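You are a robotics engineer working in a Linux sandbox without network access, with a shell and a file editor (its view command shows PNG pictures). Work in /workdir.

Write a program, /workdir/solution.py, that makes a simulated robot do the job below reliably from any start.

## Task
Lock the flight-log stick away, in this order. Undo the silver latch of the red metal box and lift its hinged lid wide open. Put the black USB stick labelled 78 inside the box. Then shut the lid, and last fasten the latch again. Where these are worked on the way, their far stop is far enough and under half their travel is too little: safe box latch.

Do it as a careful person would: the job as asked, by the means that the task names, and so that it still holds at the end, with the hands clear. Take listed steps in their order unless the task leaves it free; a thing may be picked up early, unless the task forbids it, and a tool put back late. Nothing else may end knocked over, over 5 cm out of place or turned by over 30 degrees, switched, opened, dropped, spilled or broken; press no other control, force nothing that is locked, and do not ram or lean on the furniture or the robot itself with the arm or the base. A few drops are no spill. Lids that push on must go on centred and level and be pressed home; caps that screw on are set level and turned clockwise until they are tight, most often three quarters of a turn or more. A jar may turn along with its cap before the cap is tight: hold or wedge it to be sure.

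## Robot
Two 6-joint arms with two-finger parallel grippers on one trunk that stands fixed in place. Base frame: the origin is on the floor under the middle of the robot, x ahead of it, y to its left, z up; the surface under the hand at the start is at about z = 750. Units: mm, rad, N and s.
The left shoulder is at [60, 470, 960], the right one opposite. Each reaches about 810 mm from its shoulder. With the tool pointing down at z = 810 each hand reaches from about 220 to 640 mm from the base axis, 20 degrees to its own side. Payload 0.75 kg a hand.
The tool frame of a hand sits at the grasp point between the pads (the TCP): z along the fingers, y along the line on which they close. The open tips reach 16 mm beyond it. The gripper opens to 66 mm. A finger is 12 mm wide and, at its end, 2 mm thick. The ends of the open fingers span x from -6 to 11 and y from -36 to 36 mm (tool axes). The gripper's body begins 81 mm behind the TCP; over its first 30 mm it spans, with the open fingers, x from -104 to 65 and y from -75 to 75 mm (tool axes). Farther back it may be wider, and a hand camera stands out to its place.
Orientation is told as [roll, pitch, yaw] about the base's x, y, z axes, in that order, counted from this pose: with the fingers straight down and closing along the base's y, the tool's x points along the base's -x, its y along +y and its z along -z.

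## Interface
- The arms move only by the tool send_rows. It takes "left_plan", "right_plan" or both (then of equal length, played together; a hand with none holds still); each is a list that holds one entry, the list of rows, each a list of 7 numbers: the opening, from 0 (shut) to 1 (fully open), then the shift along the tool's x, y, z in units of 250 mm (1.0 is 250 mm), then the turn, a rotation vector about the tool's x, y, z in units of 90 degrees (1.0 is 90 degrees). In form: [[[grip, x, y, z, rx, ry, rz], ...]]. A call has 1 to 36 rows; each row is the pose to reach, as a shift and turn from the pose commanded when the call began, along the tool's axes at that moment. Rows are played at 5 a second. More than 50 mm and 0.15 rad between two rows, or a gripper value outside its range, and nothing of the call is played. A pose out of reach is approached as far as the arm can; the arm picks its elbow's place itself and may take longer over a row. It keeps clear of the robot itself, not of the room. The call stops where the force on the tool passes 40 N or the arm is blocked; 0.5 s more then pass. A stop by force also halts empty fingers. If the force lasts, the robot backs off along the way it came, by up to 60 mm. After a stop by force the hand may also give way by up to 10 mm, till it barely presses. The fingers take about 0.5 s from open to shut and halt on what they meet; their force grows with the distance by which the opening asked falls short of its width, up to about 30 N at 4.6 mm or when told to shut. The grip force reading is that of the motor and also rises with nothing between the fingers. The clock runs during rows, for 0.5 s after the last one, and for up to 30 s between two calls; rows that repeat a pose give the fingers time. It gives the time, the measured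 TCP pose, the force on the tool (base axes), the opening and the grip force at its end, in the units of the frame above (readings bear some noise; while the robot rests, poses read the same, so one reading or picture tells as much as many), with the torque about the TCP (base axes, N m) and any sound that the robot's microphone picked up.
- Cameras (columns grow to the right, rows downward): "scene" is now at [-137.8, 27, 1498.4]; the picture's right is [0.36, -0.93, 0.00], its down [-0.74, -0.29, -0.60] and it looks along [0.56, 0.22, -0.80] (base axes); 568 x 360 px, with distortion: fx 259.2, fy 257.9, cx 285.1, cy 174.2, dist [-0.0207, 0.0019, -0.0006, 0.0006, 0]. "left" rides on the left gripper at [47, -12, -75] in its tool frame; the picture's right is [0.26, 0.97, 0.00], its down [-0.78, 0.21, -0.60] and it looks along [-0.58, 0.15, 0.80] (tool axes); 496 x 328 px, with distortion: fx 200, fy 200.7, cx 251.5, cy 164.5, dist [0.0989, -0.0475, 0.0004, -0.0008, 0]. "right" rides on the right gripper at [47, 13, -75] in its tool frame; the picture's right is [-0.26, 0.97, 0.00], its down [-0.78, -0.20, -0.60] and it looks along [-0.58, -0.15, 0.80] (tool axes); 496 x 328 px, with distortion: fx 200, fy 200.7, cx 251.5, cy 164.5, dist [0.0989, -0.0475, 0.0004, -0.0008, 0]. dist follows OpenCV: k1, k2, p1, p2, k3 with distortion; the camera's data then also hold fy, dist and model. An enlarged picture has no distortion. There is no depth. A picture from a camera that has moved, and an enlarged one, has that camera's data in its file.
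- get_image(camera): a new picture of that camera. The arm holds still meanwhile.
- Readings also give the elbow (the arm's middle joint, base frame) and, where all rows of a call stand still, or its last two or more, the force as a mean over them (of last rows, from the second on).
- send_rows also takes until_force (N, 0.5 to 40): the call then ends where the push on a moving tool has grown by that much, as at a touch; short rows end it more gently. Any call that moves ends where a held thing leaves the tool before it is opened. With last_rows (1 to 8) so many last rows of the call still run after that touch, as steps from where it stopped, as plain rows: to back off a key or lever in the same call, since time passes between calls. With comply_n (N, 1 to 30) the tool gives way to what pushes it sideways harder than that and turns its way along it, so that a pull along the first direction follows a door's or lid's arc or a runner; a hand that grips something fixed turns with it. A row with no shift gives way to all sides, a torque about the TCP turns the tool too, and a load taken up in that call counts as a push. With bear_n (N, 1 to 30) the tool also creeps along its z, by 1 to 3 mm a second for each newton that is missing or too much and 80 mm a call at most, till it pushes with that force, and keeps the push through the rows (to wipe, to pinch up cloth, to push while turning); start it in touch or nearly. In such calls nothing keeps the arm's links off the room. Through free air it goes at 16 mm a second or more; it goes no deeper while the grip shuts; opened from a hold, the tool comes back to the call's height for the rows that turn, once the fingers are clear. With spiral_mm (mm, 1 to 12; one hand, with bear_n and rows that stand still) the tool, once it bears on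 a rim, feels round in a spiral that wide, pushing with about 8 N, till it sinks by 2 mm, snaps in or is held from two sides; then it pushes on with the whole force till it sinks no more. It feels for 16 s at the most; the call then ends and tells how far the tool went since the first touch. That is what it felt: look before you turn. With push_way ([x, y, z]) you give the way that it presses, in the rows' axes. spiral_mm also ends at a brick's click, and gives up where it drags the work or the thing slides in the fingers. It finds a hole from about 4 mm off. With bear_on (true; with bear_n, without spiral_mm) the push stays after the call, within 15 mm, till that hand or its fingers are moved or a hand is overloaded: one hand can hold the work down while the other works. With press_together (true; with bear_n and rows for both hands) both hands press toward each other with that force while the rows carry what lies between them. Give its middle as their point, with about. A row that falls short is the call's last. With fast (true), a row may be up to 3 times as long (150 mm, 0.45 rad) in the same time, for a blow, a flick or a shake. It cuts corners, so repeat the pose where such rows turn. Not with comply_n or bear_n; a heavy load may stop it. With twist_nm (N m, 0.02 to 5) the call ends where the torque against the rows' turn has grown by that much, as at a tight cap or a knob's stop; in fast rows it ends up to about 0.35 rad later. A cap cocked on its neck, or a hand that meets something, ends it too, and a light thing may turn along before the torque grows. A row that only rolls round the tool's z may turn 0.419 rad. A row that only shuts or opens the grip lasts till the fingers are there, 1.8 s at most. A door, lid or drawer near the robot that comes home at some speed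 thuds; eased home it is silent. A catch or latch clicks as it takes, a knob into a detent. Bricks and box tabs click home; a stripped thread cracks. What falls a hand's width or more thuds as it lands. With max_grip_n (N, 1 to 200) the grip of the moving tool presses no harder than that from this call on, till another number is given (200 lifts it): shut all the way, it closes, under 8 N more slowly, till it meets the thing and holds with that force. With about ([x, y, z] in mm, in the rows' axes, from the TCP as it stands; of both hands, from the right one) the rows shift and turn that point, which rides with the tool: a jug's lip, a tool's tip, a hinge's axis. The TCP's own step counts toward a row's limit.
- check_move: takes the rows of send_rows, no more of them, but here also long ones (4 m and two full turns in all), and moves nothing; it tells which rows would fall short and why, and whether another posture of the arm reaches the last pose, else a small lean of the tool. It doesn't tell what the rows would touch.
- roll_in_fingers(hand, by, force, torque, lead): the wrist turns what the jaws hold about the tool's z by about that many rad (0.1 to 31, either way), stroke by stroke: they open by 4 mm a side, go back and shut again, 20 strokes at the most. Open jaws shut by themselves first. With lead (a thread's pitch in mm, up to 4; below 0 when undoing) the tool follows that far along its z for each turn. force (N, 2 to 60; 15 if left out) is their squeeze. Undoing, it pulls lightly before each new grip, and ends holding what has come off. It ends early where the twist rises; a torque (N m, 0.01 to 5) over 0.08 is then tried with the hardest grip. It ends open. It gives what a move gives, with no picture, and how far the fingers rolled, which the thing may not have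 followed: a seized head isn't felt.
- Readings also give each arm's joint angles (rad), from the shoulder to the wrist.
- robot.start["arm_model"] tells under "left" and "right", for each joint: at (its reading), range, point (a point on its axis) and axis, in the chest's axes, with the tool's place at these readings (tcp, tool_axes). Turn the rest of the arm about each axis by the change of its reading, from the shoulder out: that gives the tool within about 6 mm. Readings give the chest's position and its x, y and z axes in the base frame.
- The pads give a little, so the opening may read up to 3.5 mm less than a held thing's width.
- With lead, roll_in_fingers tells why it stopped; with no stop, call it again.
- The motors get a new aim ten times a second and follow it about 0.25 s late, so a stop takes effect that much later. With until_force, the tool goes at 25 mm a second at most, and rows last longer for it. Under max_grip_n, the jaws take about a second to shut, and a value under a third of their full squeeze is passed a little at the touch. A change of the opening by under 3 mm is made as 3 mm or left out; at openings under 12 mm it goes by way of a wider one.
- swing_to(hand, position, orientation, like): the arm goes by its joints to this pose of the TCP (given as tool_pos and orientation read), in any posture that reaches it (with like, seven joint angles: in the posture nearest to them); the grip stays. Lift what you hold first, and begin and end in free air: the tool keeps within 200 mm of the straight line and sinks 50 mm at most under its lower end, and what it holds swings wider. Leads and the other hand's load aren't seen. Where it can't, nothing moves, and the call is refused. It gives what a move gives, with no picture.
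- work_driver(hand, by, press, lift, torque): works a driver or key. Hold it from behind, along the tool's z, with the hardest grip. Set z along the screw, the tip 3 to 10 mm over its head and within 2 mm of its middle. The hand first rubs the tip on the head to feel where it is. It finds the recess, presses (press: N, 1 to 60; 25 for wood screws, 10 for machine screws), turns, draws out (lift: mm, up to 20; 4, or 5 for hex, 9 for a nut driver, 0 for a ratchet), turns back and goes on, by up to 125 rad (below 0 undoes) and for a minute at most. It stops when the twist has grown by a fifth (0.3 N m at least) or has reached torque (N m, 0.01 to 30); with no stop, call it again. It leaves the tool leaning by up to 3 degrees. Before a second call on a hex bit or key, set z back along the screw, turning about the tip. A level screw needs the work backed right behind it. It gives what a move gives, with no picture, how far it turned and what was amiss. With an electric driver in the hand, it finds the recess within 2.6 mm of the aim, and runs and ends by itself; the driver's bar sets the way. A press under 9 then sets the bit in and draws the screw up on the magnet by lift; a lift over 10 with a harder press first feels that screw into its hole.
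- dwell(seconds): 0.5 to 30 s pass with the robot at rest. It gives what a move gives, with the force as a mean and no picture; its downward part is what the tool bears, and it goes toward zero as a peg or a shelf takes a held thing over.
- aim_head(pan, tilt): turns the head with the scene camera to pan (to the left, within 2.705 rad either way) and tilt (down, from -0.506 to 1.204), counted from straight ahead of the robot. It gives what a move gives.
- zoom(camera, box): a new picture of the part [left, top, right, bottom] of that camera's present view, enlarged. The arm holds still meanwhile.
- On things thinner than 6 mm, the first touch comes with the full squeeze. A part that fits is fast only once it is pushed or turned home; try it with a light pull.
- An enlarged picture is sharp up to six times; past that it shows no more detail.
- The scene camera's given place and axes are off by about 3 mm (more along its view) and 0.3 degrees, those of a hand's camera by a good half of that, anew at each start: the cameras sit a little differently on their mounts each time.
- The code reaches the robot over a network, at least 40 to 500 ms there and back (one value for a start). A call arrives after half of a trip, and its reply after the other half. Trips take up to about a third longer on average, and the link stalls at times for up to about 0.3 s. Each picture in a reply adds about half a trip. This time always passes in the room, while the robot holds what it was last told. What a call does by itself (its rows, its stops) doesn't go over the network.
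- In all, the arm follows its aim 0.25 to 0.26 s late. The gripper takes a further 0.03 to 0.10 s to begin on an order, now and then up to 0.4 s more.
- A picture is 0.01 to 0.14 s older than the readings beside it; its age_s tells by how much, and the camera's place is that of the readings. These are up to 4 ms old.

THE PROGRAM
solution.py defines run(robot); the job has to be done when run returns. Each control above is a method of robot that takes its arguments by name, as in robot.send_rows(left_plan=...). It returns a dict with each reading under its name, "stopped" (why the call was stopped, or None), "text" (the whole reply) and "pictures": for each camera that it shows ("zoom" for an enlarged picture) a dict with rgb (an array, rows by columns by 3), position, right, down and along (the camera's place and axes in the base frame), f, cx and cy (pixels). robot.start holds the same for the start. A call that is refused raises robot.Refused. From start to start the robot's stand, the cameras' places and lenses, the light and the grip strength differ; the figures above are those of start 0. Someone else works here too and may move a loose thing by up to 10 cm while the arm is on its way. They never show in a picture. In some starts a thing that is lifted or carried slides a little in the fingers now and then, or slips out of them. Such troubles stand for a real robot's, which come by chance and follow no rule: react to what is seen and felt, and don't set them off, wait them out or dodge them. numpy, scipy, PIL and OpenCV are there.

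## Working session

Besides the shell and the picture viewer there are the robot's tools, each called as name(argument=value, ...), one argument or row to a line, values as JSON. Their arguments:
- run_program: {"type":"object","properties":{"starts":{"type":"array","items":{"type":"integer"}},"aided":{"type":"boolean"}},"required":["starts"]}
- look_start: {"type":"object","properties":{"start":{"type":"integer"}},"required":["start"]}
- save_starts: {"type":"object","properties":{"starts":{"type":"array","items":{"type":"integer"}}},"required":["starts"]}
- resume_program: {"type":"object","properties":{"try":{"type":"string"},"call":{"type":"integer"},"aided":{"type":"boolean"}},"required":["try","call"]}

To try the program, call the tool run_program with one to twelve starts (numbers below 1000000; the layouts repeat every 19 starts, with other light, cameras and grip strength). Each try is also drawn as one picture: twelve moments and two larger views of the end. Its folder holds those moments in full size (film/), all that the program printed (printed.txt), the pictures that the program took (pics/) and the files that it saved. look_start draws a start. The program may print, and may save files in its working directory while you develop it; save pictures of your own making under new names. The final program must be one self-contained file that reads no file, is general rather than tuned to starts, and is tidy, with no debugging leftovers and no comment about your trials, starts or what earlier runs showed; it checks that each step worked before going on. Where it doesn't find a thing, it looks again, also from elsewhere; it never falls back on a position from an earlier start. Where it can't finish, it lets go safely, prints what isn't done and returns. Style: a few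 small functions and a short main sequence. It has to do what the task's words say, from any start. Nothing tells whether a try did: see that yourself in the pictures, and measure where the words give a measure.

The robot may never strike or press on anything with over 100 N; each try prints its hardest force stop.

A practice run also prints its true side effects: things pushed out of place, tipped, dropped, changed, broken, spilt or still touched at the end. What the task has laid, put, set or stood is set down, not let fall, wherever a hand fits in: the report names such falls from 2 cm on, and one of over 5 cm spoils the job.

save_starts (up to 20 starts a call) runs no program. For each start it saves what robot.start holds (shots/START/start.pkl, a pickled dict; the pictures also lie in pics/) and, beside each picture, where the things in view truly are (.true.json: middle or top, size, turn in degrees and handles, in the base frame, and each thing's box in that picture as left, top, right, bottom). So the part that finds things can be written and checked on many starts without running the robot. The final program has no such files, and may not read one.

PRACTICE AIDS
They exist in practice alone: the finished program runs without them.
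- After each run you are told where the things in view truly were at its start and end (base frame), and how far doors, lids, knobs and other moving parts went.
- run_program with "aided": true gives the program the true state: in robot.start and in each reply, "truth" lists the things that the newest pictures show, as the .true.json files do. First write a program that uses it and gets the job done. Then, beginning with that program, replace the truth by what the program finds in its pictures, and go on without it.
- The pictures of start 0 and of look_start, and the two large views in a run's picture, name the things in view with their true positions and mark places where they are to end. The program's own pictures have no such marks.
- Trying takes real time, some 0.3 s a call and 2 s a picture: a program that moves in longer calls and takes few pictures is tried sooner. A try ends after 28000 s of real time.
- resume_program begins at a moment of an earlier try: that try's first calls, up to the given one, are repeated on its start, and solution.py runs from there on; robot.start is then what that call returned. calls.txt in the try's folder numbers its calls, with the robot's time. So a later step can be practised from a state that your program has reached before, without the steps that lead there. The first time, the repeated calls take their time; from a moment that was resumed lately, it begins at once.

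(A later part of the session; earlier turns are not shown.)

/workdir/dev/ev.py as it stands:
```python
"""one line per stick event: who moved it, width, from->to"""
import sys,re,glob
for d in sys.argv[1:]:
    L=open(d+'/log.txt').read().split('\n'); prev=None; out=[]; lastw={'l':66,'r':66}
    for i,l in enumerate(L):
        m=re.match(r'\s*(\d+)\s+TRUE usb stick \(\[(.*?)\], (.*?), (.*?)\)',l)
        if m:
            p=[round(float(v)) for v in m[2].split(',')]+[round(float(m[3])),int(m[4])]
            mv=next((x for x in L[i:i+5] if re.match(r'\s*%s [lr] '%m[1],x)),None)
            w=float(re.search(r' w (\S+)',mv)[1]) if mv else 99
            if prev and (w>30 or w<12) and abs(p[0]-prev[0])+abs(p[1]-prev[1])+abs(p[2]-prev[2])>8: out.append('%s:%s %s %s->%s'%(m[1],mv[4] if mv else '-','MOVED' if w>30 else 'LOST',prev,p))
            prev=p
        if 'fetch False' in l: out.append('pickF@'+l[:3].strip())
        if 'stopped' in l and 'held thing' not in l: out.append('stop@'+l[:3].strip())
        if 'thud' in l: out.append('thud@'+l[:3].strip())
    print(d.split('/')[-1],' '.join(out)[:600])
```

run_program(
  starts=[26,27,28,29,30,31,32,33,34,35,36,37],
  aided=true,
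)

```text
start 26: the program ran to its end; ended at 242 s after 159 calls; force stops 0; side effects: none; picture: runs/034_start26/film.png
truly, at the start (base frame, mm): safe box latch middle [227.0, 130.0, 861.0], turned to 0.0 degrees (shut 0.0, open 90.0); safe box lid middle [318.0, 220.0, 853.0], turned to -0.0 degrees (shut 0.0, open 100.0); usb stick middle [544.0, -105.0, 758.0], turned -4.0 degrees; battery safe box middle [309.0, 220.0, 802.0], turned -90.0 degrees; propeller nut middle [359.0, -3.0, 907.0], turned -90.0 degrees; aisle side propeller middle [551.0, -490.0, 870.0], turned -90.0 degrees; aisle side small motor middle [557.0, -506.0, 857.0], turned to 0.0 degrees (shut 0.0, open 360.0); aisle side heavy motor middle [359.0, -3.0, 860.0], turned to -0.0 degrees (shut 0.0, open 360.0); yellow parts tray middle [495.0, 230.0, 759.0], turned -90.0 degrees; blue parts tray middle [495.0, 370.0, 759.0], turned -90.0 degrees
truly, at the end (base frame, mm): safe box latch middle [238.0, 131.0, 861.0], turned to -0.0 degrees (shut 0.0, open 90.0); safe box lid middle [329.0, 221.0, 853.0], turned to -0.0 degrees (shut 0.0, open 100.0); battery safe box middle [320.0, 221.0, 802.0], turned -90.0 degrees; aisle side propeller middle [551.0, -490.0, 870.0], turned -90.0 degrees; aisle side small motor middle [557.0, -506.0, 857.0], turned to 0.0 degrees (shut 0.0, open 360.0); microfibre cloth middle [303.0, 648.0, 753.0], its own corners [[189.0, 744.0, 753.0], [204.0, 540.0, 753.0], [410.0, 555.0, 753.0], [394.0, 759.0, 754.0]], 100% lying open; blue parts tray middle [495.0, 370.0, 759.0], turned -90.0 degrees
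truly, parts that move: safe box latch turns from 0 (shut) to 90 (open) degrees: 0 at the start, 0 to 90 on the way, -0 at the end; safe box lid turns from 0 (shut) to 100 (open) degrees: -0 at the start, -0 to 100 on the way, -0 at the end; aisle side small motor turns from 0 (shut) to 360 (open) degrees: 0 at the start, 0 to 0 on the way, 0 at the end; aisle side heavy motor turns from 0 (shut) to 360 (open) degrees: -0 at the start, -0 to -0 on the way, -0 at the end; outer heavy motor turns from 0 (shut) to 360 (open) degrees: -0 at the start, -0 to -0 on the way, -0 at the end; inner whip aerial turns from 0 (shut) to 75 (open) degrees: -0 at the start, -0 to -0 on the way, -0 at the end; outer whip aerial turns from 0 (shut) to 75 (open) degrees: -0 at the start, -0 to -0 on the way, -0 at the end; inner heavy motor turns from 0 (shut) to 360 (open) degrees: -0 at the start, -0 to -0 on the way, -0 at the end

start 27: the program ran to its end; ended at 353 s after 230 calls; force stops 1, the hardest at 40 N; side effects: none; picture: runs/034_start27/film.png
truly, at the start (base frame, mm): safe box latch middle [227.0, 80.0, 861.0], turned to 0.0 degrees (shut 0.0, open 90.0); safe box lid middle [318.0, 170.0, 853.0], turned to -0.0 degrees (shut 0.0, open 100.0); usb stick middle [544.0, -155.0, 758.0], turned -4.0 degrees; battery safe box middle [309.0, 170.0, 802.0], turned -90.0 degrees; aisle side propeller middle [551.0, -540.0, 870.0], turned -90.0 degrees; aisle side small motor middle [557.0, -556.0, 857.0], turned to 0.0 degrees (shut 0.0, open 360.0); propeller nut middle [359.0, -53.0, 907.0], turned -90.0 degrees; blue parts tray middle [495.0, 320.0, 759.0], turned -90.0 degrees; yellow parts tray middle [495.0, 180.0, 759.0], turned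 -90.0 degrees; aisle side heavy motor middle [359.0, -53.0, 860.0], turned to -0.0 degrees (shut 0.0, open 360.0)
truly, at the end (base frame, mm): safe box latch middle [245.0, 83.0, 861.0], turned to -0.0 degrees (shut 0.0, open 90.0); safe box lid middle [338.0, 171.0, 853.0], turned to -0.0 degrees (shut 0.0, open 100.0); aisle side propeller middle [551.0, -540.0, 870.0], turned -90.0 degrees; microfibre cloth middle [303.0, 598.0, 753.0], its own corners [[189.0, 694.0, 753.0], [204.0, 490.0, 753.0], [410.0, 505.0, 753.0], [394.0, 709.0, 754.0]], 100% lying open; aisle side small motor middle [557.0, -556.0, 857.0], turned to 0.0 degrees (shut 0.0, open 360.0); battery safe box middle [329.0, 172.0, 802.0], turned -91.0 degrees; blue parts tray middle [495.0, 320.0, 759.0], turned -90.0 degrees
truly, parts that move: safe box latch turns from 0 (shut) to 90 (open) degrees: 0 at the start, 0 to 90 on the way, -0 at the end; safe box lid turns from 0 (shut) to 100 (open) degrees: -0 at the start, -0 to 100 on the way, -0 at the end; aisle side small motor turns from 0 (shut) to 360 (open) degrees: 0 at the start, 0 to 0 on the way, 0 at the end; aisle side heavy motor turns from 0 (shut) to 360 (open) degrees: -0 at the start, -0 to -0 on the way, -0 at the end; outer heavy motor turns from 0 (shut) to 360 (open) degrees: -0 at the start, -0 to -0 on the way, -0 at the end; inner whip aerial turns from 0 (shut) to 75 (open) degrees: -0 at the start, -0 to -0 on the way, -0 at the end; outer whip aerial turns from 0 (shut) to 75 (open) degrees: -0 at the start, -0 to -0 on the way, -0 at the end; inner heavy motor turns from 0 (shut) to 360 (open) degrees: -0 at the start, -0 to -0 on the way, -0 at the end

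start 28: the program ran to its end; ended at 222 s after 156 calls; force stops 0; side effects: none; picture: runs/034_start28/film.png
truly, at the start (base frame, mm): safe box latch middle [227.0, 130.0, 861.0], turned to 0.0 degrees (shut 0.0, open 90.0); safe box lid middle [318.0, 220.0, 853.0], turned to -0.0 degrees (shut 0.0, open 100.0); usb stick middle [544.0, -105.0, 758.0], turned -4.0 degrees; battery safe box middle [309.0, 220.0, 802.0], turned -90.0 degrees; propeller nut middle [359.0, -3.0, 907.0], turned -90.0 degrees; aisle side propeller middle [551.0, -490.0, 870.0], turned -90.0 degrees; aisle side small motor middle [557.0, -506.0, 857.0], turned to 0.0 degrees (shut 0.0, open 360.0); blue parts tray middle [495.0, 370.0, 759.0], turned -90.0 degrees; yellow parts tray middle [495.0, 230.0, 759.0], turned -90.0 degrees; aisle side heavy motor middle [359.0, -3.0, 860.0], turned to -0.0 degrees (shut 0.0, open 360.0); outer heavy motor middle [704.0, 387.0, 860.0], turned to -0.0 degrees (shut 0.0, open 360.0)
truly, at the end (base frame, mm): safe box latch middle [229.0, 132.0, 861.0], turned to -0.0 degrees (shut 0.0, open 90.0); safe box lid middle [321.0, 221.0, 853.0], turned to -0.0 degrees (shut 0.0, open 100.0); aisle side propeller middle [551.0, -490.0, 870.0], turned -90.0 degrees; aisle side small motor middle [557.0, -506.0, 857.0], turned to 0.0 degrees (shut 0.0, open 360.0); battery safe box middle [312.0, 221.0, 802.0], turned -90.0 degrees; microfibre cloth middle [303.0, 648.0, 753.0], its own corners [[189.0, 744.0, 753.0], [204.0, 540.0, 753.0], [410.0, 555.0, 753.0], [394.0, 759.0, 754.0]], 100% lying open; blue parts tray middle [495.0, 370.0, 759.0], turned -90.0 degrees
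truly, parts that move: safe box latch turns from 0 (shut) to 90 (open) degrees: 0 at the start, 0 to 90 on the way, -0 at the end; safe box lid turns from 0 (shut) to 100 (open) degrees: -0 at the start, -0 to 100 on the way, -0 at the end; aisle side small motor turns from 0 (shut) to 360 (open) degrees: 0 at the start, 0 to 0 on the way, 0 at the end; aisle side heavy motor turns from 0 (shut) to 360 (open) degrees: -0 at the start, -0 to -0 on the way, -0 at the end; outer heavy motor turns from 0 (shut) to 360 (open) degrees: -0 at the start, -0 to -0 on the way, -0 at the end; inner whip aerial turns from 0 (shut) to 75 (open) degrees: -0 at the start, -0 to -0 on the way, -0 at the end; outer whip aerial turns from 0 (shut) to 75 (open) degrees: -0 at the start, -0 to -0 on the way, -0 at the end; inner heavy motor turns from 0 (shut) to 360 (open) degrees: -0 at the start, -0 to -0 on the way, -0 at the end

start 29: the program ran to its end; ended at 232 s after 160 calls; force stops 0; side effects: none; picture: runs/034_start29/film.png
truly, at the start (base frame, mm): safe box latch middle [227.0, 80.0, 861.0], turned to 0.0 degrees (shut 0.0, open 90.0); safe box lid middle [318.0, 170.0, 853.0], turned to -0.0 degrees (shut 0.0, open 100.0); usb stick middle [544.0, -155.0, 758.0], turned -4.0 degrees; battery safe box middle [309.0, 170.0, 802.0], turned -90.0 degrees; propeller nut middle [359.0, -53.0, 907.0], turned -90.0 degrees; aisle side heavy motor middle [359.0, -53.0, 860.0], turned to -0.0 degrees (shut 0.0, open 360.0); aisle side propeller middle [551.0, -540.0, 870.0], turned -90.0 degrees; aisle side small motor middle [557.0, -556.0, 857.0], turned to 0.0 degrees (shut 0.0, open 360.0); yellow parts tray middle [495.0, 180.0, 759.0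], turned -90.0 degrees; blue parts tray middle [495.0, 320.0, 759.0], turned -90.0 degrees
truly, at the end (base frame, mm): safe box latch middle [225.0, 80.0, 861.0], turned to -0.0 degrees (shut 0.0, open 90.0); safe box lid middle [315.0, 171.0, 853.0], turned to -0.0 degrees (shut 0.0, open 100.0); aisle side propeller middle [551.0, -540.0, 870.0], turned -90.0 degrees; aisle side small motor middle [557.0, -556.0, 857.0], turned to 0.0 degrees (shut 0.0, open 360.0); microfibre cloth middle [303.0, 598.0, 753.0], its own corners [[189.0, 694.0, 753.0], [204.0, 490.0, 753.0], [410.0, 505.0, 753.0], [394.0, 709.0, 754.0]], 100% lying open; battery safe box middle [306.0, 171.0, 802.0], turned -89.0 degrees
truly, parts that move: safe box latch turns from 0 (shut) to 90 (open) degrees: 0 at the start, 0 to 90 on the way, -0 at the end; safe box lid turns from 0 (shut) to 100 (open) degrees: -0 at the start, -0 to 100 on the way, -0 at the end; aisle side heavy motor turns from 0 (shut) to 360 (open) degrees: -0 at the start, -0 to -0 on the way, -0 at the end; aisle side small motor turns from 0 (shut) to 360 (open) degrees: 0 at the start, 0 to 0 on the way, 0 at the end; outer heavy motor turns from 0 (shut) to 360 (open) degrees: -0 at the start, -0 to -0 on the way, -0 at the end; inner whip aerial turns from 0 (shut) to 75 (open) degrees: -0 at the start, -0 to -0 on the way, -0 at the end; outer whip aerial turns from 0 (shut) to 75 (open) degrees: -0 at the start, -0 to -0 on the way, -0 at the end; inner heavy motor turns from 0 (shut) to 360 (open) degrees: -0 at the start, -0 to -0 on the way, -0 at the end

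start 30: the program ran to its end; ended at 269 s after 161 calls; force stops 0; side effects: none; picture: runs/034_start30/film.png
truly, at the start (base frame, mm): safe box latch middle [227.0, 130.0, 861.0], turned to 0.0 degrees (shut 0.0, open 90.0); safe box lid middle [318.0, 220.0, 853.0], turned to -0.0 degrees (shut 0.0, open 100.0); usb stick middle [544.0, -105.0, 758.0], turned -4.0 degrees; aisle side propeller middle [551.0, -490.0, 870.0], turned -90.0 degrees; aisle side small motor middle [557.0, -506.0, 857.0], turned to 0.0 degrees (shut 0.0, open 360.0); battery safe box middle [309.0, 220.0, 802.0], turned -90.0 degrees; propeller nut middle [359.0, -3.0, 907.0], turned -90.0 degrees
truly, at the end (base frame, mm): safe box latch middle [222.0, 129.0, 861.0], turned to -0.0 degrees (shut 0.0, open 90.0); safe box lid middle [312.0, 221.0, 853.0], turned to -0.0 degrees (shut 0.0, open 100.0); battery safe box middle [303.0, 221.0, 802.0], turned -89.0 degrees; aisle side propeller middle [551.0, -490.0, 870.0], turned -90.0 degrees; aisle side small motor middle [557.0, -506.0, 857.0], turned to 0.0 degrees (shut 0.0, open 360.0); microfibre cloth middle [303.0, 648.0, 753.0], its own corners [[189.0, 744.0, 753.0], [204.0, 540.0, 753.0], [410.0, 555.0, 753.0], [394.0, 759.0, 754.0]], 100% lying open; blue parts tray middle [495.0, 370.0, 759.0], turned -90.0 degrees
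truly, parts that move: safe box latch turns from 0 (shut) to 90 (open) degrees: 0 at the start, 0 to 90 on the way, -0 at the end; safe box lid turns from 0 (shut) to 100 (open) degrees: -0 at the start, -0 to 100 on the way, -0 at the end; aisle side small motor turns from 0 (shut) to 360 (open) degrees: 0 at the start, 0 to 0 on the way, 0 at the end; aisle side heavy motor turns from 0 (shut) to 360 (open) degrees: -0 at the start, -0 to -0 on the way, -0 at the end; outer heavy motor turns from 0 (shut) to 360 (open) degrees: -0 at the start, -0 to -0 on the way, -0 at the end; inner whip aerial turns from 0 (shut) to 75 (open) degrees: -0 at the start, -0 to -0 on the way, -0 at the end; outer whip aerial turns from 0 (shut) to 75 (open) degrees: -0 at the start, -0 to -0 on the way, -0 at the end; inner heavy motor turns from 0 (shut) to 360 (open) degrees: -0 at the start, -0 to -0 on the way, -0 at the end

start 31: the program ran to its end; ended at 266 s after 154 calls; force stops 0; side effects: none; picture: runs/034_start31/film.png
truly, at the start (base frame, mm): safe box latch middle [227.0, 80.0, 861.0], turned to 0.0 degrees (shut 0.0, open 90.0); safe box lid middle [318.0, 170.0, 853.0], turned to -0.0 degrees (shut 0.0, open 100.0); usb stick middle [544.0, -155.0, 758.0], turned -4.0 degrees; battery safe box middle [309.0, 170.0, 802.0], turned -90.0 degrees; aisle side propeller middle [551.0, -540.0, 870.0], turned -90.0 degrees; aisle side small motor middle [557.0, -556.0, 857.0], turned to 0.0 degrees (shut 0.0, open 360.0); propeller nut middle [359.0, -53.0, 907.0], turned -90.0 degrees; blue parts tray middle [495.0, 320.0, 759.0], turned -90.0 degrees; yellow parts tray middle [495.0, 180.0, 759.0], turned -90.0 degrees; aisle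 side heavy motor middle [359.0, -53.0, 860.0], turned to -0.0 degrees (shut 0.0, open 360.0)
truly, at the end (base frame, mm): safe box latch middle [226.0, 82.0, 861.0], turned to -0.0 degrees (shut 0.0, open 90.0); safe box lid middle [319.0, 170.0, 853.0], turned to -0.0 degrees (shut 0.0, open 100.0); aisle side propeller middle [551.0, -540.0, 870.0], turned -90.0 degrees; microfibre cloth middle [303.0, 598.0, 753.0], its own corners [[189.0, 694.0, 753.0], [204.0, 490.0, 753.0], [410.0, 505.0, 753.0], [394.0, 709.0, 754.0]], 100% lying open; aisle side small motor middle [557.0, -556.0, 857.0], turned to 0.0 degrees (shut 0.0, open 360.0); battery safe box middle [310.0, 170.0, 802.0], turned -91.0 degrees; blue parts tray middle [495.0, 320.0, 759.0], turned -90.0 degrees
truly, parts that move: safe box latch turns from 0 (shut) to 90 (open) degrees: 0 at the start, 0 to 90 on the way, -0 at the end; safe box lid turns from 0 (shut) to 100 (open) degrees: -0 at the start, -0 to 100 on the way, -0 at the end; aisle side small motor turns from 0 (shut) to 360 (open) degrees: 0 at the start, 0 to 0 on the way, 0 at the end; aisle side heavy motor turns from 0 (shut) to 360 (open) degrees: -0 at the start, -0 to -0 on the way, -0 at the end; outer heavy motor turns from 0 (shut) to 360 (open) degrees: -0 at the start, -0 to -0 on the way, -0 at the end; inner whip aerial turns from 0 (shut) to 75 (open) degrees: -0 at the start, -0 to -0 on the way, -0 at the end; outer whip aerial turns from 0 (shut) to 75 (open) degrees: -0 at the start, -0 to -0 on the way, -0 at the end; inner heavy motor turns from 0 (shut) to 360 (open) degrees: -0 at the start, -0 to -0 on the way, -0 at the end

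start 32: the program ran to its end; ended at 108 s after 72 calls; force stops 0; side effects: none; picture: runs/034_start32/film.png
truly, at the start (base frame, mm): safe box latch middle [227.0, 130.0, 861.0], turned to 0.0 degrees (shut 0.0, open 90.0); safe box lid middle [318.0, 220.0, 853.0], turned to -0.0 degrees (shut 0.0, open 100.0); usb stick middle [544.0, -105.0, 758.0], turned -4.0 degrees; aisle side propeller middle [551.0, -490.0, 870.0], turned -90.0 degrees; aisle side small motor middle [557.0, -506.0, 857.0], turned to 0.0 degrees (shut 0.0, open 360.0); battery safe box middle [309.0, 220.0, 802.0], turned -90.0 degrees; propeller nut middle [359.0, -3.0, 907.0], turned -90.0 degrees
truly, at the end (base frame, mm): safe box latch middle [228.0, 128.0, 861.0], turned to 90.0 degrees (shut 0.0, open 90.0); safe box lid middle [433.0, 221.0, 938.0], turned to 100.0 degrees (shut 0.0, open 100.0); usb stick middle [605.0, -102.0, 758.0], turned 0.0 degrees; battery safe box top [327.0, 222.0, 753.0], turned -91.0 degrees; aisle side propeller middle [551.0, -490.0, 870.0], turned -90.0 degrees; aisle side small motor middle [557.0, -506.0, 857.0], turned to 0.0 degrees (shut 0.0, open 360.0); battery safe box middle [316.0, 223.0, 802.0], turned -91.0 degrees; microfibre cloth middle [303.0, 648.0, 753.0], its own corners [[189.0, 744.0, 753.0], [204.0, 540.0, 753.0], [410.0, 555.0, 753.0], [394.0, 759.0, 754.0]], 100% lying open; blue parts tray middle [495.0, 370.0, 759.0], turned -90.0 degrees
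truly, parts that move: safe box latch turns from 0 (shut) to 90 (open) degrees: 0 at the start, 0 to 90 on the way, 90 at the end; safe box lid turns from 0 (shut) to 100 (open) degrees: -0 at the start, -0 to 100 on the way, 100 at the end; aisle side small motor turns from 0 (shut) to 360 (open) degrees: 0 at the start, 0 to 0 on the way, 0 at the end; aisle side heavy motor turns from 0 (shut) to 360 (open) degrees: -0 at the start, -0 to -0 on the way, -0 at the end; outer heavy motor turns from 0 (shut) to 360 (open) degrees: -0 at the start, -0 to -0 on the way, -0 at the end; inner whip aerial turns from 0 (shut) to 75 (open) degrees: -0 at the start, -0 to -0 on the way, -0 at the end; outer whip aerial turns from 0 (shut) to 75 (open) degrees: -0 at the start, -0 to -0 on the way, -0 at the end; inner heavy motor turns from 0 (shut) to 360 (open) degrees: -0 at the start, -0 to -0 on the way, -0 at the end
Stopped: the stick lies where the hand cannot get at it. Not done: put the stick in the box, shut the lid, fasten the latch.

start 33: the program ran to its end; ended at 263 s after 154 calls; force stops 0; side effects: none; picture: runs/034_start33/film.png
truly, at the start (base frame, mm): safe box latch middle [227.0, 80.0, 861.0], turned to 0.0 degrees (shut 0.0, open 90.0); safe box lid middle [318.0, 170.0, 853.0], turned to -0.0 degrees (shut 0.0, open 100.0); usb stick middle [544.0, -155.0, 758.0], turned -4.0 degrees; battery safe box middle [309.0, 170.0, 802.0], turned -90.0 degrees; aisle side propeller middle [551.0, -540.0, 870.0], turned -90.0 degrees; aisle side small motor middle [557.0, -556.0, 857.0], turned to 0.0 degrees (shut 0.0, open 360.0); propeller nut middle [359.0, -53.0, 907.0], turned -90.0 degrees; frame standoff middle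 [487.0, 304.0, 755.0], turned -66.0 degrees; blue parts tray middle [495.0, 320.0, 759.0], turned -90.0 degrees
truly, at the end (base frame, mm): safe box latch middle [230.0, 79.0, 861.0], turned to -0.0 degrees (shut 0.0, open 90.0); safe box lid middle [321.0, 169.0, 853.0], turned to -0.0 degrees (shut 0.0, open 100.0); microfibre cloth middle [303.0, 598.0, 753.0], its own corners [[189.0, 694.0, 753.0], [204.0, 490.0, 753.0], [410.0, 505.0, 753.0], [394.0, 709.0, 754.0]], 100% lying open; aisle side propeller middle [551.0, -540.0, 870.0], turned -90.0 degrees; aisle side small motor middle [557.0, -556.0, 857.0], turned to 0.0 degrees (shut 0.0, open 360.0); battery safe box middle [312.0, 169.0, 802.0], turned -90.0 degrees; propeller nut middle [359.0, -53.0, 907.0], turned -90.0 degrees; frame standoff middle [487.0, 304.0, 755.0], turned -66.0 degrees; blue parts tray middle [495.0, 320.0, 759.0], turned -90.0 degrees
truly, parts that move: safe box latch turns from 0 (shut) to 90 (open) degrees: 0 at the start, 0 to 90 on the way, -0 at the end; safe box lid turns from 0 (shut) to 100 (open) degrees: -0 at the start, -0 to 100 on the way, -0 at the end; aisle side small motor turns from 0 (shut) to 360 (open) degrees: 0 at the start, 0 to 0 on the way, 0 at the end; aisle side heavy motor turns from 0 (shut) to 360 (open) degrees: -0 at the start, -0 to -0 on the way, -0 at the end; outer heavy motor turns from 0 (shut) to 360 (open) degrees: -0 at the start, -0 to -0 on the way, -0 at the end; inner whip aerial turns from 0 (shut) to 75 (open) degrees: -0 at the start, -0 to -0 on the way, -0 at the end; outer whip aerial turns from 0 (shut) to 75 (open) degrees: -0 at the start, -0 to -0 on the way, -0 at the end; inner heavy motor turns from 0 (shut) to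 360 (open) degrees: -0 at the start, -0 to -0 on the way, -0 at the end

start 34: the program ran to its end; ended at 364 s after 238 calls; force stops 2, the hardest at 40 N; side effects: none; picture: runs/034_start34/film.png
truly, at the start (base frame, mm): safe box latch middle [227.0, 80.0, 861.0], turned to 0.0 degrees (shut 0.0, open 90.0); safe box lid middle [318.0, 170.0, 853.0], turned to -0.0 degrees (shut 0.0, open 100.0); usb stick middle [544.0, -156.0, 758.0], turned -4.0 degrees; propeller nut middle [359.0, -53.0, 907.0], turned -90.0 degrees; aisle side heavy motor middle [359.0, -53.0, 860.0], turned to -0.0 degrees (shut 0.0, open 360.0); battery safe box middle [310.0, 170.0, 802.0], turned -90.0 degrees; frame standoff middle [479.0, 292.0, 755.0], turned -85.0 degrees; frame standoff middle [481.0, 284.0, 755.0], turned -89.0 degrees; frame standoff middle [487.0, 304.0, 755.0], turned -66.0 degrees; blue parts tray middle [495.0, 320.0, 759.0], turned -90.0 degrees; yellow parts tray middle [495.0, 180.0, 759.0], turned -90.0 degrees; frame standoff middle [509.0, 332.0, 755.0], turned -22.0 degrees
truly, at the end (base frame, mm): safe box latch middle [225.0, 82.0, 861.0], turned to -0.0 degrees (shut 0.0, open 90.0); safe box lid middle [317.0, 171.0, 853.0], turned to -0.0 degrees (shut 0.0, open 100.0); aisle side propeller middle [551.0, -540.0, 870.0], turned -90.0 degrees; aisle side small motor middle [557.0, -556.0, 857.0], turned to -0.0 degrees (shut 0.0, open 360.0); microfibre cloth middle [303.0, 598.0, 753.0], its own corners [[189.0, 694.0, 753.0], [204.0, 490.0, 753.0], [410.0, 505.0, 753.0], [394.0, 709.0, 754.0]], 100% lying open; battery safe box middle [308.0, 171.0, 802.0], turned -91.0 degrees
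truly, parts that move: safe box latch turns from 0 (shut) to 90 (open) degrees: 0 at the start, 0 to 90 on the way, -0 at the end; safe box lid turns from 0 (shut) to 100 (open) degrees: -0 at the start, -0 to 100 on the way, -0 at the end; aisle side heavy motor turns from 0 (shut) to 360 (open) degrees: -0 at the start, -0 to -0 on the way, 0 at the end; aisle side small motor turns from 0 (shut) to 360 (open) degrees: 0 at the start, 0 to 0 on the way, -0 at the end; outer heavy motor turns from 0 (shut) to 360 (open) degrees: -0 at the start, -0 to -0 on the way, -0 at the end; inner whip aerial turns from 0 (shut) to 75 (open) degrees: -0 at the start, -0 to -0 on the way, -0 at the end; outer whip aerial turns from 0 (shut) to 75 (open) degrees: -0 at the start, -0 to -0 on the way, -0 at the end; inner heavy motor turns from 0 (shut) to 360 (open) degrees: -0 at the start, -0 to -0 on the way, 0 at the end

start 35: the program ran to its end; ended at 275 s after 158 calls; force stops 0; side effects: none; picture: runs/034_start35/film.png
truly, at the start (base frame, mm): safe box latch middle [227.0, 80.0, 861.0], turned to 0.0 degrees (shut 0.0, open 90.0); safe box lid middle [318.0, 170.0, 853.0], turned to -0.0 degrees (shut 0.0, open 100.0); usb stick middle [544.0, -155.0, 758.0], turned -4.0 degrees; battery safe box middle [309.0, 170.0, 802.0], turned -90.0 degrees; propeller nut middle [359.0, -53.0, 907.0], turned -90.0 degrees; aisle side propeller middle [551.0, -540.0, 870.0], turned -90.0 degrees; aisle side small motor middle [557.0, -556.0, 857.0], turned to 0.0 degrees (shut 0.0, open 360.0); blue parts tray middle [495.0, 320.0, 759.0], turned -90.0 degrees; aisle side heavy motor middle [359.0, -53.0, 860.0], turned to -0.0 degrees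 (shut 0.0, open 360.0); yellow parts tray middle [495.0, 180.0, 759.0], turned -90.0 degrees
truly, at the end (base frame, mm): safe box latch middle [230.0, 87.0, 861.0], turned to -0.0 degrees (shut 0.0, open 90.0); safe box lid middle [324.0, 174.0, 853.0], turned to -0.0 degrees (shut 0.0, open 100.0); aisle side propeller middle [551.0, -540.0, 870.0], turned -90.0 degrees; microfibre cloth middle [303.0, 598.0, 753.0], its own corners [[189.0, 694.0, 753.0], [204.0, 490.0, 753.0], [410.0, 505.0, 753.0], [394.0, 709.0, 754.0]], 100% lying open; aisle side small motor middle [557.0, -556.0, 857.0], turned to 0.0 degrees (shut 0.0, open 360.0); battery safe box middle [316.0, 174.0, 802.0], turned -92.0 degrees; blue parts tray middle [495.0, 320.0, 759.0], turned -90.0 degrees
truly, parts that move: safe box latch turns from 0 (shut) to 90 (open) degrees: 0 at the start, 0 to 90 on the way, -0 at the end; safe box lid turns from 0 (shut) to 100 (open) degrees: -0 at the start, -0 to 100 on the way, -0 at the end; aisle side small motor turns from 0 (shut) to 360 (open) degrees: 0 at the start, 0 to 0 on the way, 0 at the end; aisle side heavy motor turns from 0 (shut) to 360 (open) degrees: -0 at the start, -0 to -0 on the way, -0 at the end; outer heavy motor turns from 0 (shut) to 360 (open) degrees: -0 at the start, -0 to -0 on the way, -0 at the end; inner whip aerial turns from 0 (shut) to 75 (open) degrees: -0 at the start, -0 to -0 on the way, -0 at the end; outer whip aerial turns from 0 (shut) to 75 (open) degrees: -0 at the start, -0 to -0 on the way, -0 at the end; inner heavy motor turns from 0 (shut) to 360 (open) degrees: -0 at the start, -0 to -0 on the way, -0 at the end

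start 36: the program ran to its end; ended at 244 s after 158 calls; force stops 0; side effects: none; picture: runs/034_start36/film.png
truly, at the start (base frame, mm): safe box latch middle [227.0, 80.0, 861.0], turned to 0.0 degrees (shut 0.0, open 90.0); safe box lid middle [318.0, 170.0, 853.0], turned to -0.0 degrees (shut 0.0, open 100.0); usb stick middle [544.0, -155.0, 758.0], turned -4.0 degrees; propeller nut middle [359.0, -53.0, 907.0], turned -90.0 degrees; aisle side heavy motor middle [359.0, -53.0, 860.0], turned to -0.0 degrees (shut 0.0, open 360.0); battery safe box middle [309.0, 170.0, 802.0], turned -90.0 degrees; frame standoff middle [479.0, 292.0, 755.0], turned -85.0 degrees; frame standoff middle [480.0, 284.0, 755.0], turned -89.0 degrees; frame standoff middle [487.0, 304.0, 755.0], turned -66.0 degrees; blue parts tray middle [495.0, 320.0, 759.0], turned -90.0 degrees; yellow parts tray middle [495.0, 180.0, 759.0], turned -90.0 degrees
truly, at the end (base frame, mm): safe box latch middle [213.0, 82.0, 861.0], turned to -0.0 degrees (shut 0.0, open 90.0); safe box lid middle [305.0, 171.0, 853.0], turned to -0.0 degrees (shut 0.0, open 100.0); aisle side propeller middle [551.0, -540.0, 870.0], turned -90.0 degrees; aisle side small motor middle [557.0, -556.0, 857.0], turned to 0.0 degrees (shut 0.0, open 360.0); microfibre cloth middle [303.0, 598.0, 753.0], its own corners [[189.0, 694.0, 753.0], [204.0, 490.0, 753.0], [410.0, 505.0, 753.0], [394.0, 709.0, 754.0]], 100% lying open; battery safe box middle [296.0, 171.0, 802.0], turned -91.0 degrees
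truly, parts that move: safe box latch turns from 0 (shut) to 90 (open) degrees: 0 at the start, 0 to 90 on the way, -0 at the end; safe box lid turns from 0 (shut) to 100 (open) degrees: -0 at the start, -0 to 100 on the way, -0 at the end; aisle side heavy motor turns from 0 (shut) to 360 (open) degrees: -0 at the start, -0 to -0 on the way, -0 at the end; aisle side small motor turns from 0 (shut) to 360 (open) degrees: 0 at the start, 0 to 0 on the way, 0 at the end; outer heavy motor turns from 0 (shut) to 360 (open) degrees: -0 at the start, -0 to -0 on the way, -0 at the end; inner whip aerial turns from 0 (shut) to 75 (open) degrees: -0 at the start, -0 to -0 on the way, -0 at the end; outer whip aerial turns from 0 (shut) to 75 (open) degrees: -0 at the start, -0 to -0 on the way, -0 at the end; inner heavy motor turns from 0 (shut) to 360 (open) degrees: -0 at the start, -0 to -0 on the way, -0 at the end

start 37: the program ran to its end; ended at 228 s after 155 calls; force stops 0; side effects: none; picture: runs/034_start37/film.png
truly, at the start (base frame, mm): safe box latch middle [227.0, 80.0, 861.0], turned to 0.0 degrees (shut 0.0, open 90.0); safe box lid middle [318.0, 170.0, 853.0], turned to -0.0 degrees (shut 0.0, open 100.0); usb stick middle [544.0, -155.0, 758.0], turned -4.0 degrees; propeller nut middle [359.0, -53.0, 907.0], turned -90.0 degrees; aisle side heavy motor middle [359.0, -53.0, 860.0], turned to -0.0 degrees (shut 0.0, open 360.0); battery safe box middle [309.0, 170.0, 802.0], turned -90.0 degrees; frame standoff middle [479.0, 292.0, 755.0], turned -85.0 degrees; frame standoff middle [480.0, 284.0, 755.0], turned -89.0 degrees; frame standoff middle [487.0, 304.0, 755.0], turned -66.0 degrees; blue parts tray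 middle [495.0, 320.0, 759.0], turned -90.0 degrees; frame standoff middle [509.0, 332.0, 755.0], turned -22.0 degrees; yellow parts tray middle [495.0, 180.0, 759.0], turned -90.0 degrees
truly, at the end (base frame, mm): safe box latch middle [233.0, 78.0, 861.0], turned to -0.0 degrees (shut 0.0, open 90.0); safe box lid middle [324.0, 168.0, 853.0], turned to -0.0 degrees (shut 0.0, open 100.0); aisle side propeller middle [551.0, -540.0, 870.0], turned -90.0 degrees; aisle side small motor middle [557.0, -556.0, 857.0], turned to 0.0 degrees (shut 0.0, open 360.0); microfibre cloth middle [303.0, 598.0, 753.0], its own corners [[189.0, 694.0, 753.0], [204.0, 490.0, 753.0], [410.0, 505.0, 753.0], [394.0, 709.0, 754.0]], 100% lying open; battery safe box middle [315.0, 168.0, 802.0], turned -90.0 degrees
truly, parts that move: safe box latch turns from 0 (shut) to 90 (open) degrees: 0 at the start, 0 to 90 on the way, -0 at the end; safe box lid turns from 0 (shut) to 100 (open) degrees: -0 at the start, -0 to 100 on the way, -0 at the end; aisle side heavy motor turns from 0 (shut) to 360 (open) degrees: -0 at the start, -0 to -0 on the way, -0 at the end; aisle side small motor turns from 0 (shut) to 360 (open) degrees: 0 at the start, 0 to 0 on the way, 0 at the end; outer heavy motor turns from 0 (shut) to 360 (open) degrees: -0 at the start, -0 to -0 on the way, -0 at the end; inner whip aerial turns from 0 (shut) to 75 (open) degrees: -0 at the start, -0 to -0 on the way, -0 at the end; outer whip aerial turns from 0 (shut) to 75 (open) degrees: -0 at the start, -0 to -0 on the way, -0 at the end; inner heavy motor turns from 0 (shut) to 360 (open) degrees: -0 at the start, -0 to -0 on the way, -0 at the end
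```

```bash
cd /workdir; python3 dev/ev.py runs/034_* | cut -c1-420; for r in runs/034_*; do echo $r $(grep "TRUE usb" $r/log.txt | tail -1); done; cut -c1-170 runs/034_start32/log.txt | tail -32
```

```text
034_start26 102:l MOVED [327, 210, 767, 0, 105]->[327, 212, 758, 0, 90]
034_start27 stop@126
034_start28 
034_start29 
034_start30 99:l MOVED [310, 198, 766, 0, 104]->[309, 199, 758, 0, 90]
034_start31 
034_start32 61:r MOVED [544, -105, 758, -4, 90]->[565, -104, 758, -2, 90] 62:- MOVED [565, -104, 758, -2, 90]->[605, -102, 758, 0, 90] pickF@65
034_start33 97:l MOVED [317, 157, 769, 1, 109]->[317, 159, 758, 1, 90]
034_start34 64:- MOVED [544, -156, 758, -4, 90]->[552, -148, 758, -4, 90] 65:r MOVED [552, -148, 758, -4, 90]->[604, -98, 758, -7, 90] pickF@75 stop@95 stop@96 pickF@103 127:r LOST [610, -79, 758, -46, 90]->[586, -105, 758, -44, 90] pickF@129
034_start35 99:l MOVED [324, 156, 765, -2, 103]->[324, 158, 758, -2, 90]
034_start36 99:l MOVED [311, 149, 766, -1, 103]->[311, 150, 758, -2, 90] thud@123
034_start37 
runs/034_start26 123 TRUE usb stick ([325.0, 210.0, 758.0], 1.0, 90)
runs/034_start27 217 TRUE usb stick ([335.0, 156.0, 758.0], 1.0, 90)
runs/034_start28 145 TRUE usb stick ([320.0, 203.0, 758.0], 0.0, 90)
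runs/034_start29 147 TRUE usb stick ([311.0, 153.0, 758.0], 0.0, 90)
runs/034_start30 148 TRUE usb stick ([305.0, 200.0, 758.0], 1.0, 90)
runs/034_start31 141 TRUE usb stick ([312.0, 154.0, 758.0], -1.0, 90)
runs/034_start32 62 TRUE usb stick ([605.0, -102.0, 758.0], 0.0, 90)
runs/034_start33 140 TRUE usb stick ([318.0, 157.0, 758.0], 1.0, 90)
runs/034_start34 226 TRUE usb stick ([312.0, 157.0, 758.0], -1.0, 90)
runs/034_start35 144 TRUE usb stick ([322.0, 163.0, 758.0], -3.0, 90)
runs/034_start36 145 TRUE usb stick ([299.0, 152.0, 758.0], -2.0, 90)
runs/034_start37 142 TRUE usb stick ([324.0, 150.0, 758.0], 0.0, 90)
 48     fit [ 1.3 29.6 -0.7] 0.68
 48     fit [ 0.  0. -0.] 0.68
 48     fit [0.2] 0.67
 48     find_box [328.7 221.4 850.   -0.7] lid 100.0 (0.2s)
 50     find_face lab [ 546.  -113.2  761.    85.8] (0.7s)
 53     fit [ 1.6 32.3 -0.7] 0.68
 53     fit [ 0.  0. -0.] 0.68
 53     fit [0.2] 0.68
 53     find_box [328.7 221.5 850.   -0.7] lid 100.0 (0.1s)
 53     best_grasp [ 545.4 -121.3  756. ] in stick [-8.2  0.  -5. ] head 62 lean 42 (1.9s)
 54 r 85.7 n23 [ 305. -252.  899.] e [ 3.6 -1.4 -0.6] 1.0 F [ 2 -3  5] w 65.9 
 55 r 88.5 n10 [ 476. -188.  815.] e [ 0.3 -0.7 -1.7] 0.4 F [-11  -3   5] w 65.9 
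 57     find_face lab [ 543.9 -103.8  761.    86.3] (0.1s)
 57     true_up [ 3.5 -5.1 -5.   0.1 -0.4 -0.4] (0.0s)
 58 r 90.5 n2 [ 498. -180.  806.] e [ 0.7 -0.7 -0.2] 0.3 F [-11  -5   6] w 65.9 
 60     find_face lab [ 545.8 -113.4  761.    85.9] (0.1s)
 60     true_up [ 3.7 -5.2 -5.   0.3 -0.3 -0.3] (0.0s)
 61       TRUE usb stick ([565.0, -104.0, 758.0], -2.0, 90)
 61 r 92.6 n2 [ 517. -171.  797.] e [-1.1  0.4  0.6] 0.1 F [-10  -5   5] w 65.9 
 62       TRUE usb stick ([605.0, -102.0, 758.0], 0.0, 90)
 63     find_face lab [ 606.7 -110.5  761.    91.2] (0.1s)
 63     close_in None (0.5s)
 64 r 94.7 n2 [ 518. -171.  796.] e [-0.3  1.  -0.4] 0.2 F [-11  -6   6] w 65.9 
 65 r 97.8 n12 [ 302. -250.  899.] e [ 0.4  0.7 -1.2] 0.4 F [12  5 -4] w 65.9 
 65     fetch False (2.4s)
 66 r 99.0 n2 [ 300. -250.  939.] e [-2.2 -0.8 -0.7] 0.2 F [ 2  3 -9] w 65.9 
 67 r 104.4 n23 [ 278. -451. 1115.] e [-2.1 -1.2 -5.3] 0.7 F [ 2  2 -7] w 65.9 
 69     find_face lab [ 607.6 -110.1  761.    90.3] (0.7s)
 72     fit [ 1.3 29.6 -0.7] 0.68
 72     fit [ 0.  0. -0.] 0.68
 72     fit [0.2] 0.68
 72     find_box [328.7 221.5 850.   -0.7] lid 100.0 (0.1s)
```

```bash
cd /workdir; awk '$1>=32 && $1<=48' runs/034_start27/log.txt | grep -v " fit" | cut -c1-150; echo ...; awk '$1>=112 && $1<=190' runs/034_start27/log.txt | grep -v " fit" | cut -c1-150; echo; awk '$1>=112 && $1<=127' runs/034_start36/log.txt | grep -v " fit" | cut -c1-150
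```

```text
 32 l 39.2 n4 [219.  85. 926.] e [-0.4 -0.5  1.1] 0.3 F [ 2 -4  7] w 65.9 
 35     latch_angle -92 (0.0s)
 35     face_box [ 2.8 14.   2.2  0.9  4.   4.3] (0.3s)
 38     find_box [318.8 174.  850.   -0.7] lid 0.0 (0.1s)
 39 l 43.3 n2 [218.  82. 959.] e [-1.2 -0.9 -2.2] 0.4 F [ -2   2 -10] w 33.5 
 40 l 47.6 n18 [242. 188. 962.] e [ 1.7 -0.2  0.6] 1.4 F [  8 -11   0] w 25.4 
 41 l 48.9 n3 [240. 190. 915.] e [-0.5  1.  -1.7] 0.5 F [ 1 -2  8] w 25.4 
 42 l 50.2 n3 [240. 189. 886.] e [ 0.3  0.3 -0.2] 0.3 F [ 2 -2  7] w 25.4 
 43 l 52.5 n3 [239. 189. 885.] e [-1.1  0.2 -1.7] 0.5 F [-1  0  2] w 5.5 
 44       TRUE safe box lid 41
 44       TRUE battery safe box ([308.0, 172.0, 802.0], -91.0, 0)
 44 l 55.8 n13 [301. 190. 981.] e [ 0.7  1.4 -4.2] 0.7 F [-11   9  -9] w 3.5 
 45       TRUE safe box lid 87
 45 l 59.1 n13 [ 430.  187. 1016.] e [-1.  -0.1 -4.4] 1.0 F [-21  11 -14] w 3.9 
 46       TRUE safe box lid 90
 46       TRUE battery safe box ([317.0, 172.0, 802.0], -92.0, 0)
 46 l 62.5 n13 [ 450.  184. 1014.] e [-0.  -2.7 -2.5] 0.6 F [-24  10 -18] w 3.9 
 47       TRUE safe box lid 93
 47       TRUE battery safe box ([327.0, 174.0, 802.0], -92.0, 0)
 47 l 65.8 n13 [ 468.  186. 1012.] e [-0.7 -0.2  1.6] 0.2 F [-25  10 -16] w 3.9 
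 48 l 67.4 n3 [ 470.  185. 1017.] e [ 2.5 -0.9  4.8] 1.0 F [-15   7  -8] w 19.9 
...
112 r 171.1 n13 [ 275. -448. 1118.] e [-4.7  1.9 -1.9] 0.2 F [ 1  2 -7] w 39.8 
114     find_face lab [332.3 154.5 761.   89.7] (0.7s)
117     find_box [336.9 176.3 850.   -1.3] lid 100.0 (0.1s)
120     find_box [336.7 175.8 850.   -1.2] lid 100.0 (0.2s)
121 l 177.4 n2 [ 246.  426. 1112.] e [0.3 0.  1.2] 0.2 F [ 3  0 -2] w 26.1 
122 l 181.8 n18 [ 487.  187. 1087.] e [ 0.4  0.3 -0.7] 1.4 F [-18   9 -12] w 26.1 
123 l 183.1 n3 [ 489.  185. 1043.] e [ 1.6 -1.2  0.6] 0.7 F [-19   9  -8] w 26.1 
124 l 184.4 n3 [ 489.  186. 1028.] e [ 2.1 -0.2 15.4] 2.3 F [-14   8   5] w 26.1 
125 l 185.5 n2 [ 489.  186. 1027.] e [ 2.3 -0.3 14.9] 2.2 F [19 -4 32] w 25.7 
126 l 186.6 n2 [ 488.  186. 1028.] e [ 1.2 -0.4 16.1] 2.1 F [-12   6  -5] w 26.1 stopped in row 2 (left hand): the force on the tool passed its limit 
127 l 188.8 n6 [ 488.  187. 1110.] e [-0.7  1.4  6.2] 0.8 F [14 -6  4] w 26.1 
128 l 193.2 n18 [ 237.   88. 1098.] e [  0.5  -0.2 -11.4] 1.3 F [ -7  18 -13] w 26.1 
129 l 197.1 n16 [ 250.  419. 1120.] e [ 0.3 -0.8 -0.1] 0.5 F [ 9 -4  8] w 26.1 
132     find_box [336.8 176.2 850.   -1.4] lid 100.0 (0.2s)
135     find_box [336.8 176.3 850.   -1.4] lid 100.0 (0.2s)
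136 l 205.0 n16 [ 238.   90. 1003.] e [ 1.5  1.9 -1.8] 0.6 F [-6 15 -6] w 65.9 
137 l 206.1 n2 [ 237.   88. 1004.] e [ 0.5 -0.9 -1.1] 0.1 F [ 1  0 -5] w 65.9 
139 l 208.1 n5 [237.  86. 928.] e [ 0.8 -2.9  3. ] 0.3 F [ 3 -4  7] w 65.9 
140 l 209.3 n2 [236.  88. 924.] e [-0.2 -0.6 -1.2] 0.1 F [  7 -17   2] w 65.9 
143     latch_angle -90 (0.0s)
143     face_box [ 3.4 15.2  9.6 -0.5  4.7  4.6] (0.4s)
144 l 212.7 n8 [ 232.   90. 1088.] e [-3.3  3.6  1. ] 0.7 F [ -5  13 -10] w 26.1 
145 l 217.0 n18 [ 488.  188. 1085.] e [ 1.2  1.1 -2. ] 1.0 F [-18  10 -10] w 26.1 
146 l 218.3 n3 [ 487.  186. 1043.] e [ 0.2 -0.2  0.6] 0.8 F [-21  10  -9] w 26.1 
147       TRUE safe box lid 95
147 l 219.7 n3 [ 491.  185. 1035.] e [ 4.1 -1.1 23.2] 3.0 F [-13   8   9] w 25.7 
148 l 221.6 n6 [ 490.  182. 1089.] e [ -1.   -3.5 -21.5] 3.3 F [-3  2 -9] w 26.1 
149 l 225.9 n18 [ 238.   88. 1076.] e [  1.7  -0.5 -12.5] 1.4 F [ -6  17 -11] w 26.1 
150 l 229.9 n16 [ 249.  420. 1121.] e [-1.  -0.2  1.5] 0.7 F [ 9 -5  8] w 26.1 
153     find_box [336.9 176.  850.   -1.4] lid 100.0 (0.2s)
156     find_box [336.8 176.  850.   -1.3] lid 100.0 (0.1s)
157 l 237.8 n16 [ 236.   91. 1002.] e [-0.3  2.4 -2.9] 0.5 F [-6 16 -6] w 65.9 
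158 l 238.9 n2 [ 237.   87. 1005.] e [ 0.5 -0.9 -0.4] 0.2 F [-6 18 -8] w 65.9 
160 l 240.8 n4 [237.  88. 927.] e [ 0.6 -0.5  2.3] 0.3 F [ 2 -3  7] w 65.9 
163     latch_angle -88 (0.0s)
163     face_box [ 3.2 15.   9.3 -0.4  4.5  4.6] (0.3s)
164 l 244.1 n8 [ 235.   84. 1088.] e [-0.6 -1.5  0.4] 0.8 F [ -5  12 -11] w 26.1 
165 l 248.5 n18 [ 488.  188. 1083.] e [ 0.8  1.8 -3.9] 0.8 F [-18   9 -10] w 26.1 
166 l 249.8 n3 [ 488.  186. 1042.] e [ 0.7 -0.3  0.1] 0.4 F [-21   9  -9] w 26.1 
167       TRUE safe box lid 96
167 l 251.2 n3 [ 492.  186. 1035.] e [ 4.6 -0.3 22.8] 3.2 F [-6  4 11] w 25.7 
168       TRUE safe box lid 95
168 l 253.1 n6 [ 491.  184. 1089.] e [ -1.1  -2.3 -21.6] 3.6 F [-1  2 -8] w 26.1 
169 l 257.4 n18 [ 238.   89. 1076.] e [  1.6   0.7 -12.5] 1.6 F [ -6  17 -10] w 26.1 
170 l 261.3 n16 [ 250.  419. 1120.] e [-0.1 -1.4  0.3] 0.8 F [10 -5  8] w 26.1 
173     find_box [336.7 176.3 850.   -1.5] lid 100.0 (0.1s)
176     find_box [336.8 176.  850.   -1.5] lid 100.0 (0.2s)
177 l 269.1 n16 [ 236.   91. 1001.] e [-0.2  2.8 -3.7] 0.7 F [-6 15 -6] w 65.9 
178 l 270.2 n2 [ 236.   88. 1004.] e [-0.2 -0.6 -0.7] 0.3 F [-5 17 -6] w 65.9 
180 l 272.1 n4 [238.  88. 928.] e [ 1.6 -0.8  3.1] 0.5 F [ 3 -4  6] w 65.9 
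181 l 273.3 n2 [236.  88. 924.] e [-0.7 -0.2 -0.6] 0.3 F [ 3 -4  7] w 65.9 
184     latch_angle -90 (0.0s)
184     face_box [ 3.2 15.8 10.3 -0.6  4.7  4.4] (0.4s)
185 l 276.6 n8 [ 233.   86. 1089.] e [-1.  -0.9  2.1] 0.7 F [ -6  16 -10] w 26.5 
186 l 281.0 n18 [ 489.  187. 1083.] e [ 1.3  0.8 -4.8] 0.8 F [-18  10 -10] w 26.5 
187 l 282.5 n3 [ 488.  186. 1043.] e [0.6 0.2 1.1] 0.3 F [-22   8  -8] w 26.5 
188       TRUE safe box lid 100
188 l 283.8 n3 [ 487.  185. 1012.] e [-0.2 -0.8  0.1] 0.1 F [-21   9  -8] w 26.1 
189       TRUE battery safe box ([327.0, 175.0, 802.0], -92.0, 0)
189 l 286.3 n3 [ 487.  185. 1012.] e [ 0.1  0.1 -0.5] 0.8 F [-15   7   0] w 3.5 
190       TRUE safe box lid 59
190 l 289.6 n13 [ 367.  190. 1012.] e [ 0.4  2.  -0.6] 0.5 F [15 -8  3] w 3.1 

112     find_box [316.6 171.4 850.   -0.4] lid 100.0 (0.2s)
113 l 167.8 n2 [ 246.  425. 1114.] e [-0.5  0.1  1.5] 0.6 F [4 0 2] w 26.6 
114 l 172.1 n18 [ 466.  184. 1087.] e [-0.4  0.3 -0.1] 1.0 F [-18   9  -9] w 26.6 
115 l 173.4 n3 [ 468.  183. 1043.] e [ 0.9 -0.9  0.7] 0.6 F [-20   8  -9] w 26.6 
116 l 174.7 n3 [ 467.  183. 1014.] e [ 0.1 -0.6  2.1] 0.5 F [-13   5  -4] w 26.6 
117       TRUE safe box lid 99
117 l 176.6 n3 [ 468.  183. 1013.] e [ 0.8  0.1 -1.6] 0.7 F [2 0 3] w 5.7 
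118       TRUE safe box lid 58
118 l 179.9 n13 [ 347.  183. 1013.] e [-0.3 -1.2 -1.1] 0.3 F [ 15 -10   2] w 5.7 
119       TRUE safe box lid 11
119       TRUE usb stick ([310.0, 151.0, 758.0], -2.0, 90)
119       TRUE battery safe box ([307.0, 171.0, 802.0], -91.0, 0)
119 l 183.2 n13 [251. 184. 919.] e [ 2.8 -1.1  0.6] 0.3 F [ 2 -2  6] w 5.7 
120       TRUE safe box lid 3
120       TRUE usb stick ([308.0, 152.0, 758.0], -2.0, 90)
120       TRUE battery safe box ([306.0, 172.0, 802.0], -91.0, 0)
120 l 186.5 n13 [243. 186. 898.] e [ 1.6  0.8 -1.2] 0.2 F [ 6 -3  5] w 5.7 
121       TRUE safe box lid 0
121       TRUE battery safe box ([305.0, 172.0, 802.0], -91.0, 0)
121 l 189.8 n13 [240. 185. 886.] e [ 3.1 -0.1  5.7] 1.2 F [ 7  3 18] w 5.7 
122 l 192.2 n3 [235. 186. 880.] e [-5.3  0.8 -5.8] 1.1 F [ 2 -1  7] w 19.8 
123       TRUE usb stick ([301.0, 152.0, 758.0], -2.0, 90)
123       TRUE battery safe box ([298.0, 172.0, 802.0], -91.0, 0)
123 l 194.1 n6 [236. 185. 953.] e [ 0.5 -0.7 -1.8] 0.1 F [  1   0 -10] w 19.8  heard: thud
124 l 198.2 n17 [ 217.   83. 1002.] e [-0.4  0.9  1.5] 1.2 F [-7 15 -6] w 19.8 
125 l 202.3 n17 [ 249.  417. 1120.] e [-1.3 -2.7 -0.4] 0.9 F [ 2 -3 -9] w 19.8 
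```

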